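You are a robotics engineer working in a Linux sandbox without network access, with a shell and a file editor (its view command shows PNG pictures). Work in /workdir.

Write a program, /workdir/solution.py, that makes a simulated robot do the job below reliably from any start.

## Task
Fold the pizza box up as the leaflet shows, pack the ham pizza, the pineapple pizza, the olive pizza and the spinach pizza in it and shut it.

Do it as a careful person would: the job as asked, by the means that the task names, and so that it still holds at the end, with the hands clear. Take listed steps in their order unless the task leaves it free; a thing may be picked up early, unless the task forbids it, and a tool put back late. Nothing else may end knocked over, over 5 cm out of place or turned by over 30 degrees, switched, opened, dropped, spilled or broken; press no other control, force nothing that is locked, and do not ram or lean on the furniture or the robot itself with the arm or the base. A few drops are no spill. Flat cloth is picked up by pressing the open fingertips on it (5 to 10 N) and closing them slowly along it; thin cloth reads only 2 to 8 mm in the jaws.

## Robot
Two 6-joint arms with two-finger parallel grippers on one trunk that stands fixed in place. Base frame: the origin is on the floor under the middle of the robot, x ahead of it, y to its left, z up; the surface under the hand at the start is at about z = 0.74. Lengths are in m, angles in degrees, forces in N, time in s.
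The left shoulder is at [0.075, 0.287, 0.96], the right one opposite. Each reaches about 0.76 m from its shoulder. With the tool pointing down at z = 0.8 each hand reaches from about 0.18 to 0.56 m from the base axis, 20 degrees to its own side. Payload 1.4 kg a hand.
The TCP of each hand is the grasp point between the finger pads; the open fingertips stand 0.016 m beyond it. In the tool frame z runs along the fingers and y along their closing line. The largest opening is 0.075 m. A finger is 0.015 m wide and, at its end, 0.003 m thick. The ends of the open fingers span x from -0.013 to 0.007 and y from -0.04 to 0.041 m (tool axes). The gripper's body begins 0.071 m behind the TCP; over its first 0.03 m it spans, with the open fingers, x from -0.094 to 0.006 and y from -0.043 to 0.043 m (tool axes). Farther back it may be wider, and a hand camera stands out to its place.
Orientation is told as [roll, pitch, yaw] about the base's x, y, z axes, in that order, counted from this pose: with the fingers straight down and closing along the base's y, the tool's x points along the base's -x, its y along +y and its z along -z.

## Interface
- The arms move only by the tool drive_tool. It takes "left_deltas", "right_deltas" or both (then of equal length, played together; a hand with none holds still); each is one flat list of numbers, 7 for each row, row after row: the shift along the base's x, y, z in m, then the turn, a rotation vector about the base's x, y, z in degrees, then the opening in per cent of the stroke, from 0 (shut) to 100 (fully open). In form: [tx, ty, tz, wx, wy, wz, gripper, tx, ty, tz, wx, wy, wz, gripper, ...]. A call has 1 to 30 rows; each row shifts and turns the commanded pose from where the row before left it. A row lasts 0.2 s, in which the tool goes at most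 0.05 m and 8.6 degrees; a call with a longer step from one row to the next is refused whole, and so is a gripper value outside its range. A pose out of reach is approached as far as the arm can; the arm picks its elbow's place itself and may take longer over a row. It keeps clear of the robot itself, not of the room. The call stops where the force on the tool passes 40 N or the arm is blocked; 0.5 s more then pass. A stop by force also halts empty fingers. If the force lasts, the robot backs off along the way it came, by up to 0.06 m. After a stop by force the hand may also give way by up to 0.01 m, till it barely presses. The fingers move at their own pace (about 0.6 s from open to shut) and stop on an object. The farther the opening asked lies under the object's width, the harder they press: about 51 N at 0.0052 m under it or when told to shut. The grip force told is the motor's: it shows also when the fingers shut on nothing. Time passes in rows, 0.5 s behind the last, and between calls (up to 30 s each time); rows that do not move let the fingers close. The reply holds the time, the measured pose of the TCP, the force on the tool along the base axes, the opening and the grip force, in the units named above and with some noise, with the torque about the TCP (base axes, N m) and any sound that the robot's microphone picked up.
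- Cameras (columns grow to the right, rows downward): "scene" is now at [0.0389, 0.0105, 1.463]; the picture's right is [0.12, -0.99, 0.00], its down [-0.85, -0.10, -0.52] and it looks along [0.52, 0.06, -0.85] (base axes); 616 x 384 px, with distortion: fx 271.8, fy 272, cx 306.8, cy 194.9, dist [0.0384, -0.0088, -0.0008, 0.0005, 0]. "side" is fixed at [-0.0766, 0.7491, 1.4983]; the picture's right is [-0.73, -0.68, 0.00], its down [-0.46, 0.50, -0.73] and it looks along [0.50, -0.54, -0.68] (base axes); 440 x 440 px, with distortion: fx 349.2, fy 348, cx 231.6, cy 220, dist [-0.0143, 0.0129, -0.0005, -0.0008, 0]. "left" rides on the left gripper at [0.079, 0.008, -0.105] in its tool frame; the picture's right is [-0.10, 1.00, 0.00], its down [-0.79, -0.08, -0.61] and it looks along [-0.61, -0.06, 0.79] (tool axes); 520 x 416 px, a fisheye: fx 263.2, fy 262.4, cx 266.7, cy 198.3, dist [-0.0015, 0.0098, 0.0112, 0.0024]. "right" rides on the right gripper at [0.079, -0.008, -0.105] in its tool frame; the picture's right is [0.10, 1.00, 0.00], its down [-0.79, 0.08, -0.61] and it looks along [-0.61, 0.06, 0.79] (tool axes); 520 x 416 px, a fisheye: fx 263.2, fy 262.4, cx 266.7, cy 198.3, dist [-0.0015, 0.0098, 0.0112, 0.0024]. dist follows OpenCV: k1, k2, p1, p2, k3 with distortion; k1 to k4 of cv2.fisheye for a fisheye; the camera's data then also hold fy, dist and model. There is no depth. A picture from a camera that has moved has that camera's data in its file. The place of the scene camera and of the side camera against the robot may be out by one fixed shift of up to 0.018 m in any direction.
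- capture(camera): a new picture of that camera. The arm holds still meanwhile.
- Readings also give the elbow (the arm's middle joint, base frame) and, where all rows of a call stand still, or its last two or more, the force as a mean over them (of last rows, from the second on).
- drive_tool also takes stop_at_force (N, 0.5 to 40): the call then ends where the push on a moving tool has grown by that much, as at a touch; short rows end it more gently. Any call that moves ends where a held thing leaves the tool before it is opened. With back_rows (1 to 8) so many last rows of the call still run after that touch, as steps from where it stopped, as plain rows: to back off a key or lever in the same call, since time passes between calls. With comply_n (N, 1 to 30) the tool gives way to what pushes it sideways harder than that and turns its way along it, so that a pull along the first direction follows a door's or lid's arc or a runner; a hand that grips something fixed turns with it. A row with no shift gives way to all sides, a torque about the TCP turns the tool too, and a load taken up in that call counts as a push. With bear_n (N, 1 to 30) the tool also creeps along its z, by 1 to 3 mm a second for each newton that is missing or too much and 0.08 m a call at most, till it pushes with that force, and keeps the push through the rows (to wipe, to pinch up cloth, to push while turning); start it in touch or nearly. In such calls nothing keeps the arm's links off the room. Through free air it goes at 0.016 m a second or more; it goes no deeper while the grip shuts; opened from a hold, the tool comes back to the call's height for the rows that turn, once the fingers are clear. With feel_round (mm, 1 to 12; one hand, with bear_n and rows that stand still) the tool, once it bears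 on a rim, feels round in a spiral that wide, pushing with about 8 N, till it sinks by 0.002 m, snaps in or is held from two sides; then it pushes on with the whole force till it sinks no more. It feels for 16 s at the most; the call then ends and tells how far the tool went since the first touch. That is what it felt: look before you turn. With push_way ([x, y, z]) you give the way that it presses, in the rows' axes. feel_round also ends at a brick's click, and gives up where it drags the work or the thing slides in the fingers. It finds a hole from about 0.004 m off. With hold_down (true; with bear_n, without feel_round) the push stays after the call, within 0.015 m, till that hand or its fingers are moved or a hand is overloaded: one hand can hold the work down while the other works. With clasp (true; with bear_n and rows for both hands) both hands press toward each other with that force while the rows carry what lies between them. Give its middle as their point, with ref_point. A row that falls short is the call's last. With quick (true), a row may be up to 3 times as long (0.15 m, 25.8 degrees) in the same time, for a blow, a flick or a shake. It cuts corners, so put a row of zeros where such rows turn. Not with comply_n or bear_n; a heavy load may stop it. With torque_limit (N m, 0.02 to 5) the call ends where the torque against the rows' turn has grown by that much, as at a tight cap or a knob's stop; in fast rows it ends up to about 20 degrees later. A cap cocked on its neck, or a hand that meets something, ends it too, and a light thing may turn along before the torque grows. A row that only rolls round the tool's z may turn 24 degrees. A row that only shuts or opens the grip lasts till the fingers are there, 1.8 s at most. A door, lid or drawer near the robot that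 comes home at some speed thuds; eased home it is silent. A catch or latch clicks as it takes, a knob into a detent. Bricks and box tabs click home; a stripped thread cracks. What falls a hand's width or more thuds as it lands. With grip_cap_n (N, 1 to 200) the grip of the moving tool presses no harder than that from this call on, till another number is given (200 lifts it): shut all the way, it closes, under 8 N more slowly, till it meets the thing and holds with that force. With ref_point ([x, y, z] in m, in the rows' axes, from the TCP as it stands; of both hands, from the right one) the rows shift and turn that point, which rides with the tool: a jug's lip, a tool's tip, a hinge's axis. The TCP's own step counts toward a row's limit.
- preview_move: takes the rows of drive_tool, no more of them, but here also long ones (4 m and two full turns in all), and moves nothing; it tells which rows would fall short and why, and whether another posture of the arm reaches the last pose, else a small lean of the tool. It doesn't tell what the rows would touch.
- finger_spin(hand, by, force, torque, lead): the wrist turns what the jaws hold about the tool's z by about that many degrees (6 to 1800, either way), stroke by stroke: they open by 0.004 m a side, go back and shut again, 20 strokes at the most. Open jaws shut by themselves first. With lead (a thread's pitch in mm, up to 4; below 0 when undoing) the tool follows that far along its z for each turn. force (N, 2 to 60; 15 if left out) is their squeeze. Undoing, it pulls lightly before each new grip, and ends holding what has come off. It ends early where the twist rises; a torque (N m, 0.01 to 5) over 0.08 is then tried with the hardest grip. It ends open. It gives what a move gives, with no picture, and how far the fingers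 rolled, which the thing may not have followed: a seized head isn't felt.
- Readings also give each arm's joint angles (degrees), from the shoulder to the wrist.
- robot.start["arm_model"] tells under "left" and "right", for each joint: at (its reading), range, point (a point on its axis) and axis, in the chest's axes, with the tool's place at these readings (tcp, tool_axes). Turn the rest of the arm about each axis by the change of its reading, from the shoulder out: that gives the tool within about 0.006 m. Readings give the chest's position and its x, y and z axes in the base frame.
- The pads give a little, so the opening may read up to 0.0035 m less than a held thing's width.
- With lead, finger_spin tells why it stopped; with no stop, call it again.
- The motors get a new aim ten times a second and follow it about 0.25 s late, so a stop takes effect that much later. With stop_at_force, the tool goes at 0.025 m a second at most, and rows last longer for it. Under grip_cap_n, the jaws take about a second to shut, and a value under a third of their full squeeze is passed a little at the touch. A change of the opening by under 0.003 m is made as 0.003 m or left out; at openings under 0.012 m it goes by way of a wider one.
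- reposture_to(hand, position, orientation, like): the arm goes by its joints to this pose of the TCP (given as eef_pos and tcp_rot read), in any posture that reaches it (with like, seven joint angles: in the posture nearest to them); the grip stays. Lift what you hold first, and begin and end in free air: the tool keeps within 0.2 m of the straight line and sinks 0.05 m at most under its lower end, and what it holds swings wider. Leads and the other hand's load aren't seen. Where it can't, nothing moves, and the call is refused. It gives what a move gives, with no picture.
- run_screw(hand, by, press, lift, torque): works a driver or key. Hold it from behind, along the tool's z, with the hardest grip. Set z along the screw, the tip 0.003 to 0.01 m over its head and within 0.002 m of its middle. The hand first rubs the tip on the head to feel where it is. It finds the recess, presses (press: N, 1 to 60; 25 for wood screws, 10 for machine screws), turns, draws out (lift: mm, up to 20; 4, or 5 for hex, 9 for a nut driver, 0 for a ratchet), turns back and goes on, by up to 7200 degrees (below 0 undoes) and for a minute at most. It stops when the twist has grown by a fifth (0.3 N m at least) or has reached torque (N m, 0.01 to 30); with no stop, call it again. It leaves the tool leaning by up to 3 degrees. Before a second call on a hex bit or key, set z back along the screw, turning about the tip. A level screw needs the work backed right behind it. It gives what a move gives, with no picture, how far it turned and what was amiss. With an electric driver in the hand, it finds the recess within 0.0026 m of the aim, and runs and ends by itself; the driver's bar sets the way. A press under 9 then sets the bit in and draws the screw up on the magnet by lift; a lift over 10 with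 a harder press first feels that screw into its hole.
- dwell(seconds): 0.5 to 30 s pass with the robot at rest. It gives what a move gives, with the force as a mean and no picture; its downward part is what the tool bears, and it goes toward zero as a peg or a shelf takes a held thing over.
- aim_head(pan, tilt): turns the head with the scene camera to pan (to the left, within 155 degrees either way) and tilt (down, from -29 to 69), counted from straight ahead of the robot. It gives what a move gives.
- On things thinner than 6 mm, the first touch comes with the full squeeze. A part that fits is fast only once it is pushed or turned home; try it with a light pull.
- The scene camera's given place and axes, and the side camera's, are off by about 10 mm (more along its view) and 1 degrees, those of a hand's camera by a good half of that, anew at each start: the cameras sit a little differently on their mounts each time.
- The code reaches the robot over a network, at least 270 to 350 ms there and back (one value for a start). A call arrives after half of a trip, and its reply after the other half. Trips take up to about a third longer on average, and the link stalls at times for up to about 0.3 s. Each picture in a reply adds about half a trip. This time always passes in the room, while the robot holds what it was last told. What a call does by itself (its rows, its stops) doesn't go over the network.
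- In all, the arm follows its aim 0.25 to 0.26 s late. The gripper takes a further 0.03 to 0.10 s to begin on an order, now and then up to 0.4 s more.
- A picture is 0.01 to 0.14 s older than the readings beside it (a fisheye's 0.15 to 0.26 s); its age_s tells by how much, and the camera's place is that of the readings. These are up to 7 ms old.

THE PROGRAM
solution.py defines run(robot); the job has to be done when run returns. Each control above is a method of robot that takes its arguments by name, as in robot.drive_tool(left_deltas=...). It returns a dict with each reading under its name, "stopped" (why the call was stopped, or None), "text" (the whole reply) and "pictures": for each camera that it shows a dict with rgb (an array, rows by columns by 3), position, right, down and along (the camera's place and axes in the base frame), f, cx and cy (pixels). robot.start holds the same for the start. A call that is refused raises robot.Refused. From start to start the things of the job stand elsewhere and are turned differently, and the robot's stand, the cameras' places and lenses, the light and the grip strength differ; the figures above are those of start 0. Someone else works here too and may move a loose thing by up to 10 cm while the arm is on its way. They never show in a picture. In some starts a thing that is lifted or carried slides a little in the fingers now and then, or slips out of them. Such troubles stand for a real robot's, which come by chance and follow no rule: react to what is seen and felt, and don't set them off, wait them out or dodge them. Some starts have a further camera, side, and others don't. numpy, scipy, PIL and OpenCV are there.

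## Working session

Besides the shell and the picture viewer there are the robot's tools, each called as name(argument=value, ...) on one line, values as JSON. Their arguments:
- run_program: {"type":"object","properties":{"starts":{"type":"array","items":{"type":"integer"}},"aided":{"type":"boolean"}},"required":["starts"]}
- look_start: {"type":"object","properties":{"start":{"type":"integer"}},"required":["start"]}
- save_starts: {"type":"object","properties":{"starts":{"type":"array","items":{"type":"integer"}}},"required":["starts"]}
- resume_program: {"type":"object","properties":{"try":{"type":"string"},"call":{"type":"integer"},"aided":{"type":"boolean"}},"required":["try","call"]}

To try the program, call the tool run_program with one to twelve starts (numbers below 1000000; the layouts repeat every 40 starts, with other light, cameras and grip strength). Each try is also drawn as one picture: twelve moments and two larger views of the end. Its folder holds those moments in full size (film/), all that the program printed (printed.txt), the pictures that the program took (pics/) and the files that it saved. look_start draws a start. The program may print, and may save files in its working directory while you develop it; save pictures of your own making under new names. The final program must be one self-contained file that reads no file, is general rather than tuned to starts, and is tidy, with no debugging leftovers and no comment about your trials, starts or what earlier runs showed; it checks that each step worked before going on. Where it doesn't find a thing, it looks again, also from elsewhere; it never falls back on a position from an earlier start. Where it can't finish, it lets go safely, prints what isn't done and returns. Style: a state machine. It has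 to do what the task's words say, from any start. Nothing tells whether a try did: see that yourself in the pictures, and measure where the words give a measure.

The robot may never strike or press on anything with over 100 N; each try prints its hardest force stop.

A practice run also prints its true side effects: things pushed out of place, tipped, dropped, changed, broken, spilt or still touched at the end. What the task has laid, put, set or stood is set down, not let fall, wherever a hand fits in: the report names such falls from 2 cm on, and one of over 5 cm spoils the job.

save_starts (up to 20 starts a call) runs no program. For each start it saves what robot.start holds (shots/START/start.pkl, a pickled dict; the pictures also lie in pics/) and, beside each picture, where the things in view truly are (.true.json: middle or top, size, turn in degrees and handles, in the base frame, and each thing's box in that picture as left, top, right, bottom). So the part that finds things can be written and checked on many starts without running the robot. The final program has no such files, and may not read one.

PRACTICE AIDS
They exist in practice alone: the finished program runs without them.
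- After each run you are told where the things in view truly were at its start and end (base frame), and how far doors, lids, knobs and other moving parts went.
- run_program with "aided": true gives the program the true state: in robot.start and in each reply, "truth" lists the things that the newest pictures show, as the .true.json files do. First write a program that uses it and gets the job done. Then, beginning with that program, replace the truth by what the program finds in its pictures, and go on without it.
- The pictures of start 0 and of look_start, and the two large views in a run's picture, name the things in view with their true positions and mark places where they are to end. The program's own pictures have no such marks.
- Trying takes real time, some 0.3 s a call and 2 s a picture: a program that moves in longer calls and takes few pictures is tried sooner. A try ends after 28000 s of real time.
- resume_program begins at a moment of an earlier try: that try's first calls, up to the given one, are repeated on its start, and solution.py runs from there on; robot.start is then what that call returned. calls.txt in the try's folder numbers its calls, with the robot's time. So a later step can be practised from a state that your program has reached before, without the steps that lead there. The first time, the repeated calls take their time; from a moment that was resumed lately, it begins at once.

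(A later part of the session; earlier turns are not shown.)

View /workdir/tmp/end_right.png

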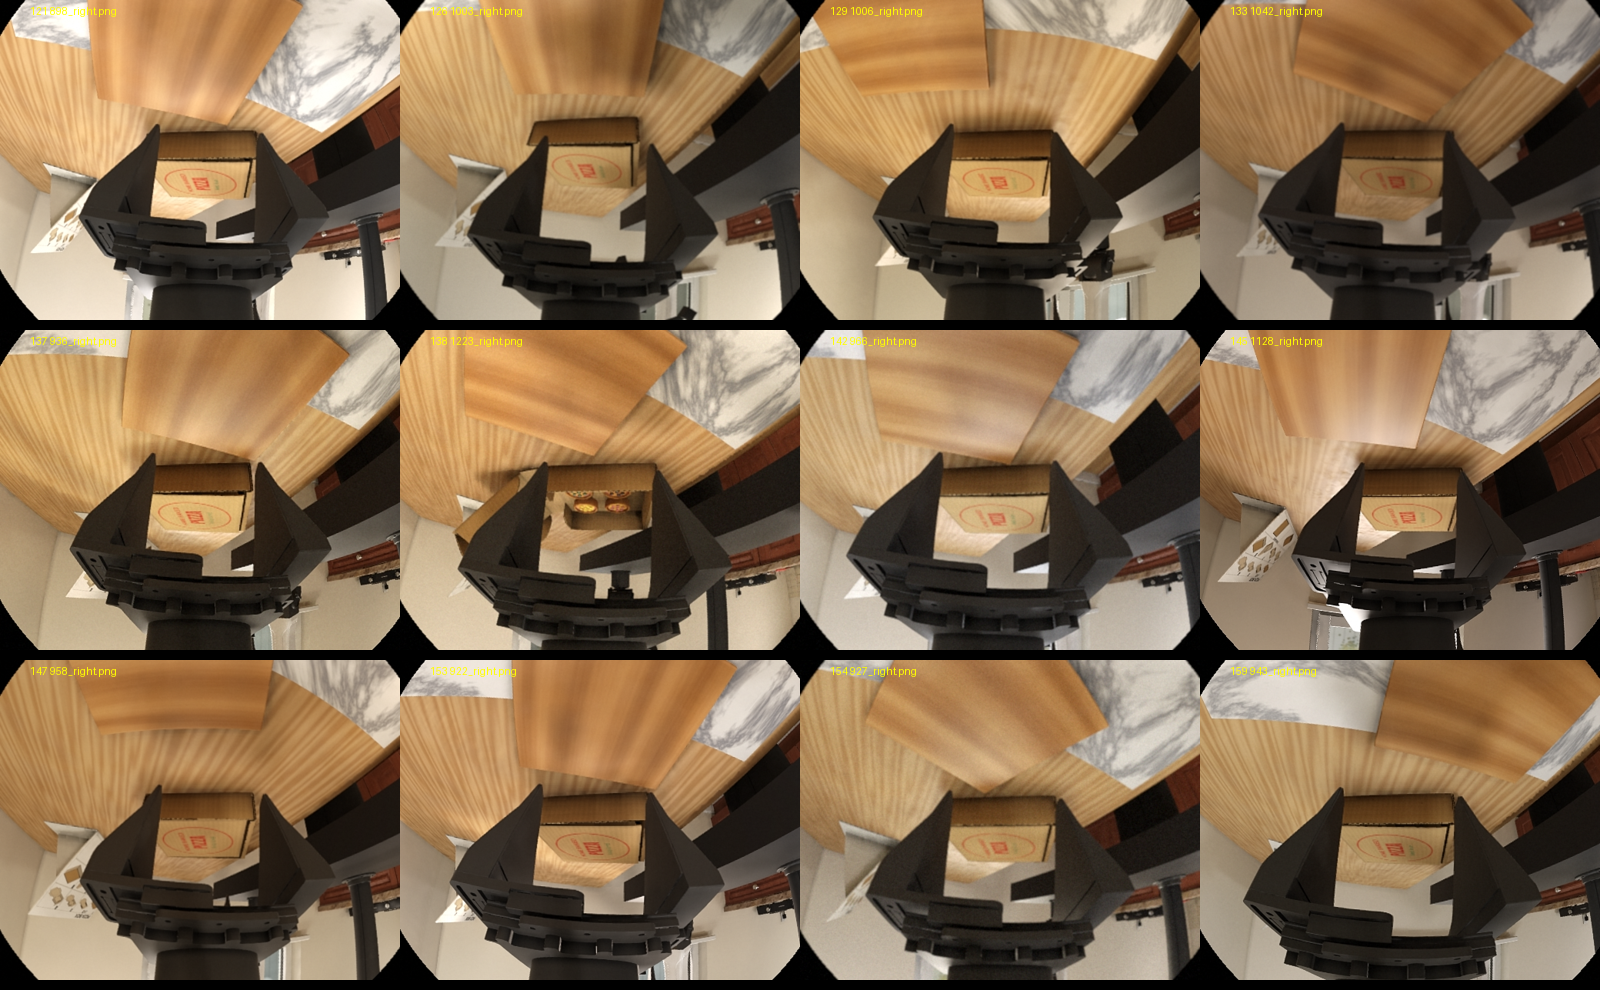

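View /workdir/tmp/last147.png

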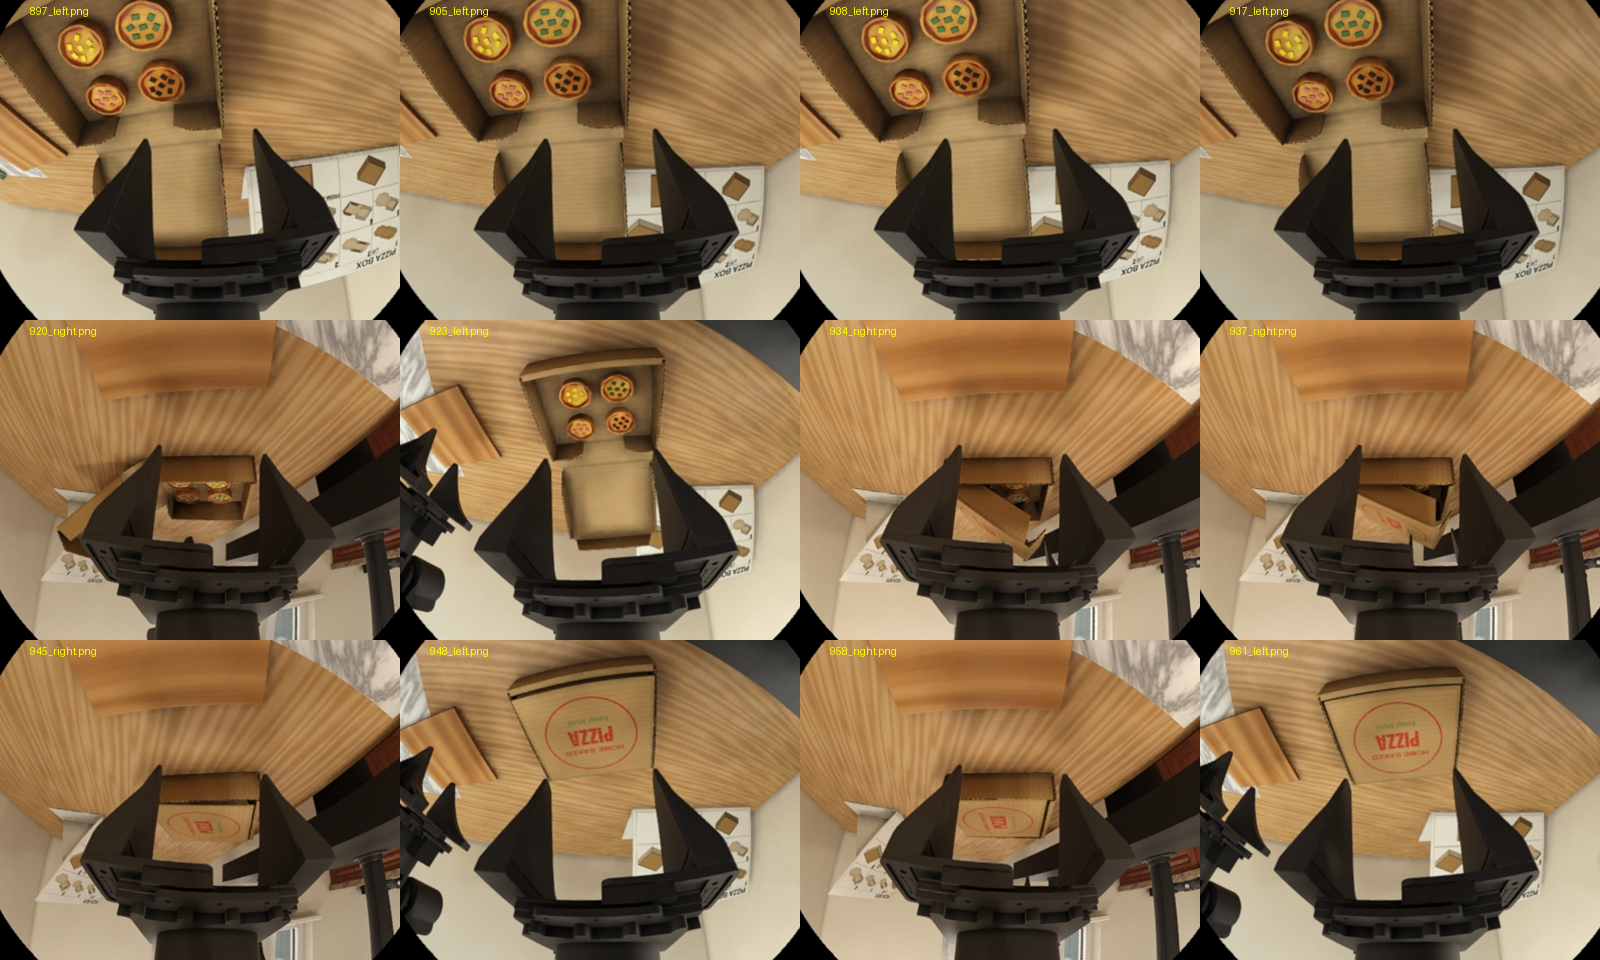

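View /workdir/tmp/last138.png

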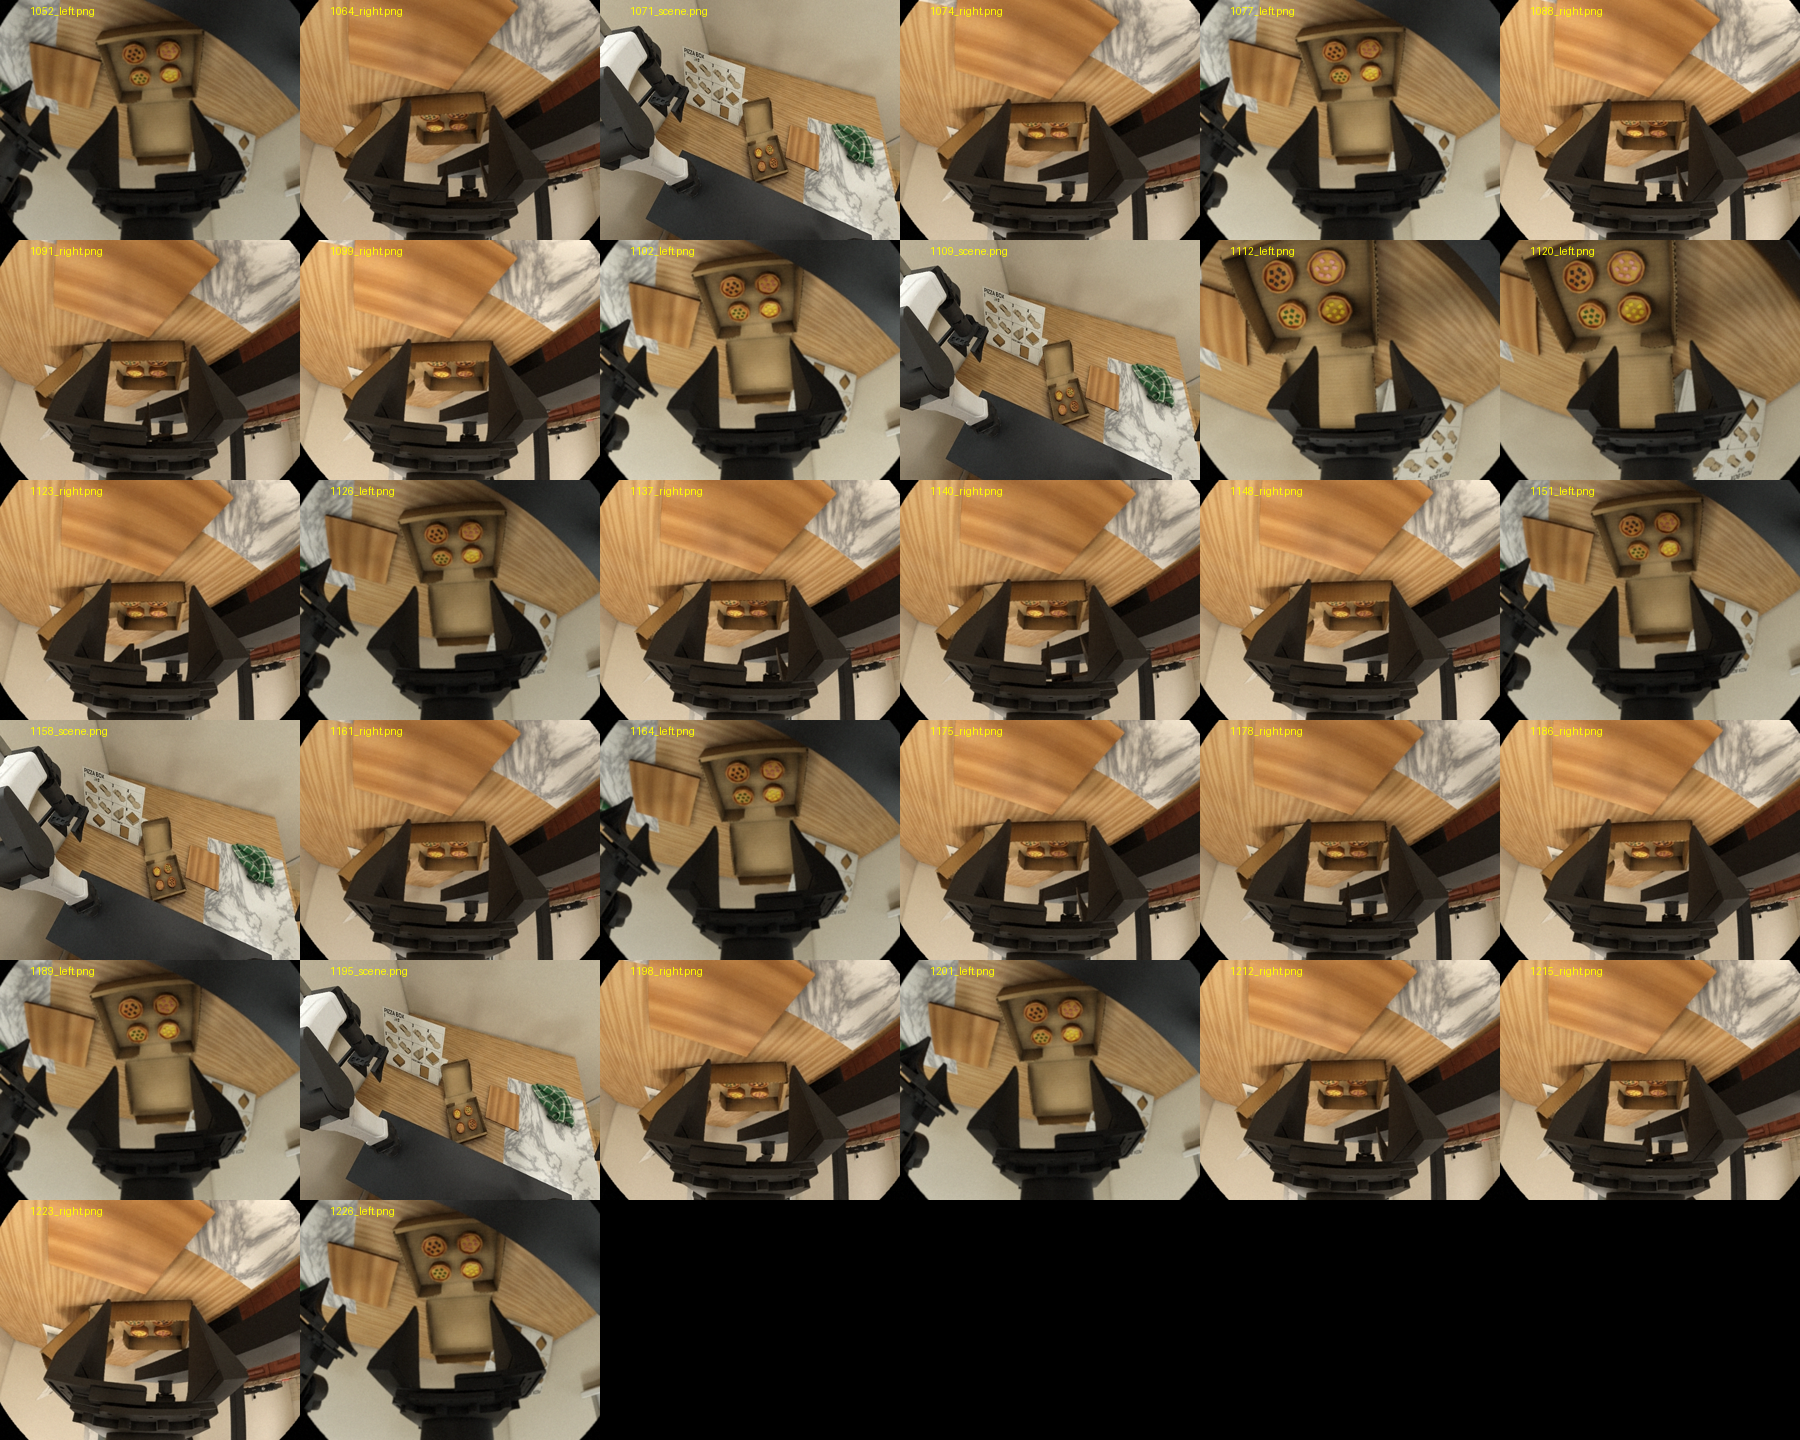

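```bash
cd /workdir; tail -n 175 runs/081_start138/calls.txt | head -40 | cut -c1-260; cat runs/081_start138/pics/1052_left.json; grep -il "slid\|slip" runs/081_*/calls.txt runs/081_*/printed.txt; grep -h -i "thud\|held thing\|stopped" runs/081_*/calls.txt | cut -c1-200 | head -20
```

```text
985 2404.4 s drive_tool
986 2406.2 s drive_tool
987 2407.7 s drive_tool
988 2409.0 s drive_tool
989 2410.1 s drive_tool
990 2415.1 s drive_tool
991 2416.6 s drive_tool
992 2422.7 s drive_tool
993 2424.8 s drive_tool
994 2428.1 s drive_tool
995 2429.2 s drive_tool
996 2429.5 s capture
997 2434.3 s drive_tool
998 2438.4 s drive_tool
999 2440.7 s drive_tool
1000 2446.6 s drive_tool
1001 2447.9 s aim_head
1002 2449.3 s dwell
1003 2449.6 s capture
1004 2458.9 s drive_tool
1005 2460.0 s drive_tool
1006 2460.3 s capture
1007 2466.1 s drive_tool
1008 2467.2 s drive_tool
1009 2467.6 s capture
1010 2499.2 s drive_tool
1011 2501.0 s drive_tool
1012 2502.3 s drive_tool
1013 2503.8 s drive_tool
1014 2508.9 s drive_tool
1015 2510.4 s drive_tool
1016 2516.4 s drive_tool
1017 2518.5 s drive_tool
1018 2521.8 s drive_tool
1019 2522.9 s drive_tool
1020 2523.3 s capture
1021 2529.8 s drive_tool
1022 2530.9 s drive_tool
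1023 2531.3 s capture
1024 2536.2 s drive_tool
{"position": [0.1473, -0.0701, 1.0325], "right": [-0.4255, 0.9025, 0.0669], "down": [0.5654, 0.2074, 0.7983], "along": [0.7066, 0.3775, -0.5985], "f": 263.2, "cx": 266.7, "cy": 198.3, "fy": 262.4, "dist": [-0.0015, 0.0098, 0.0112, 0.0024], "model": "fisheye", "age_s": 0.213}
```

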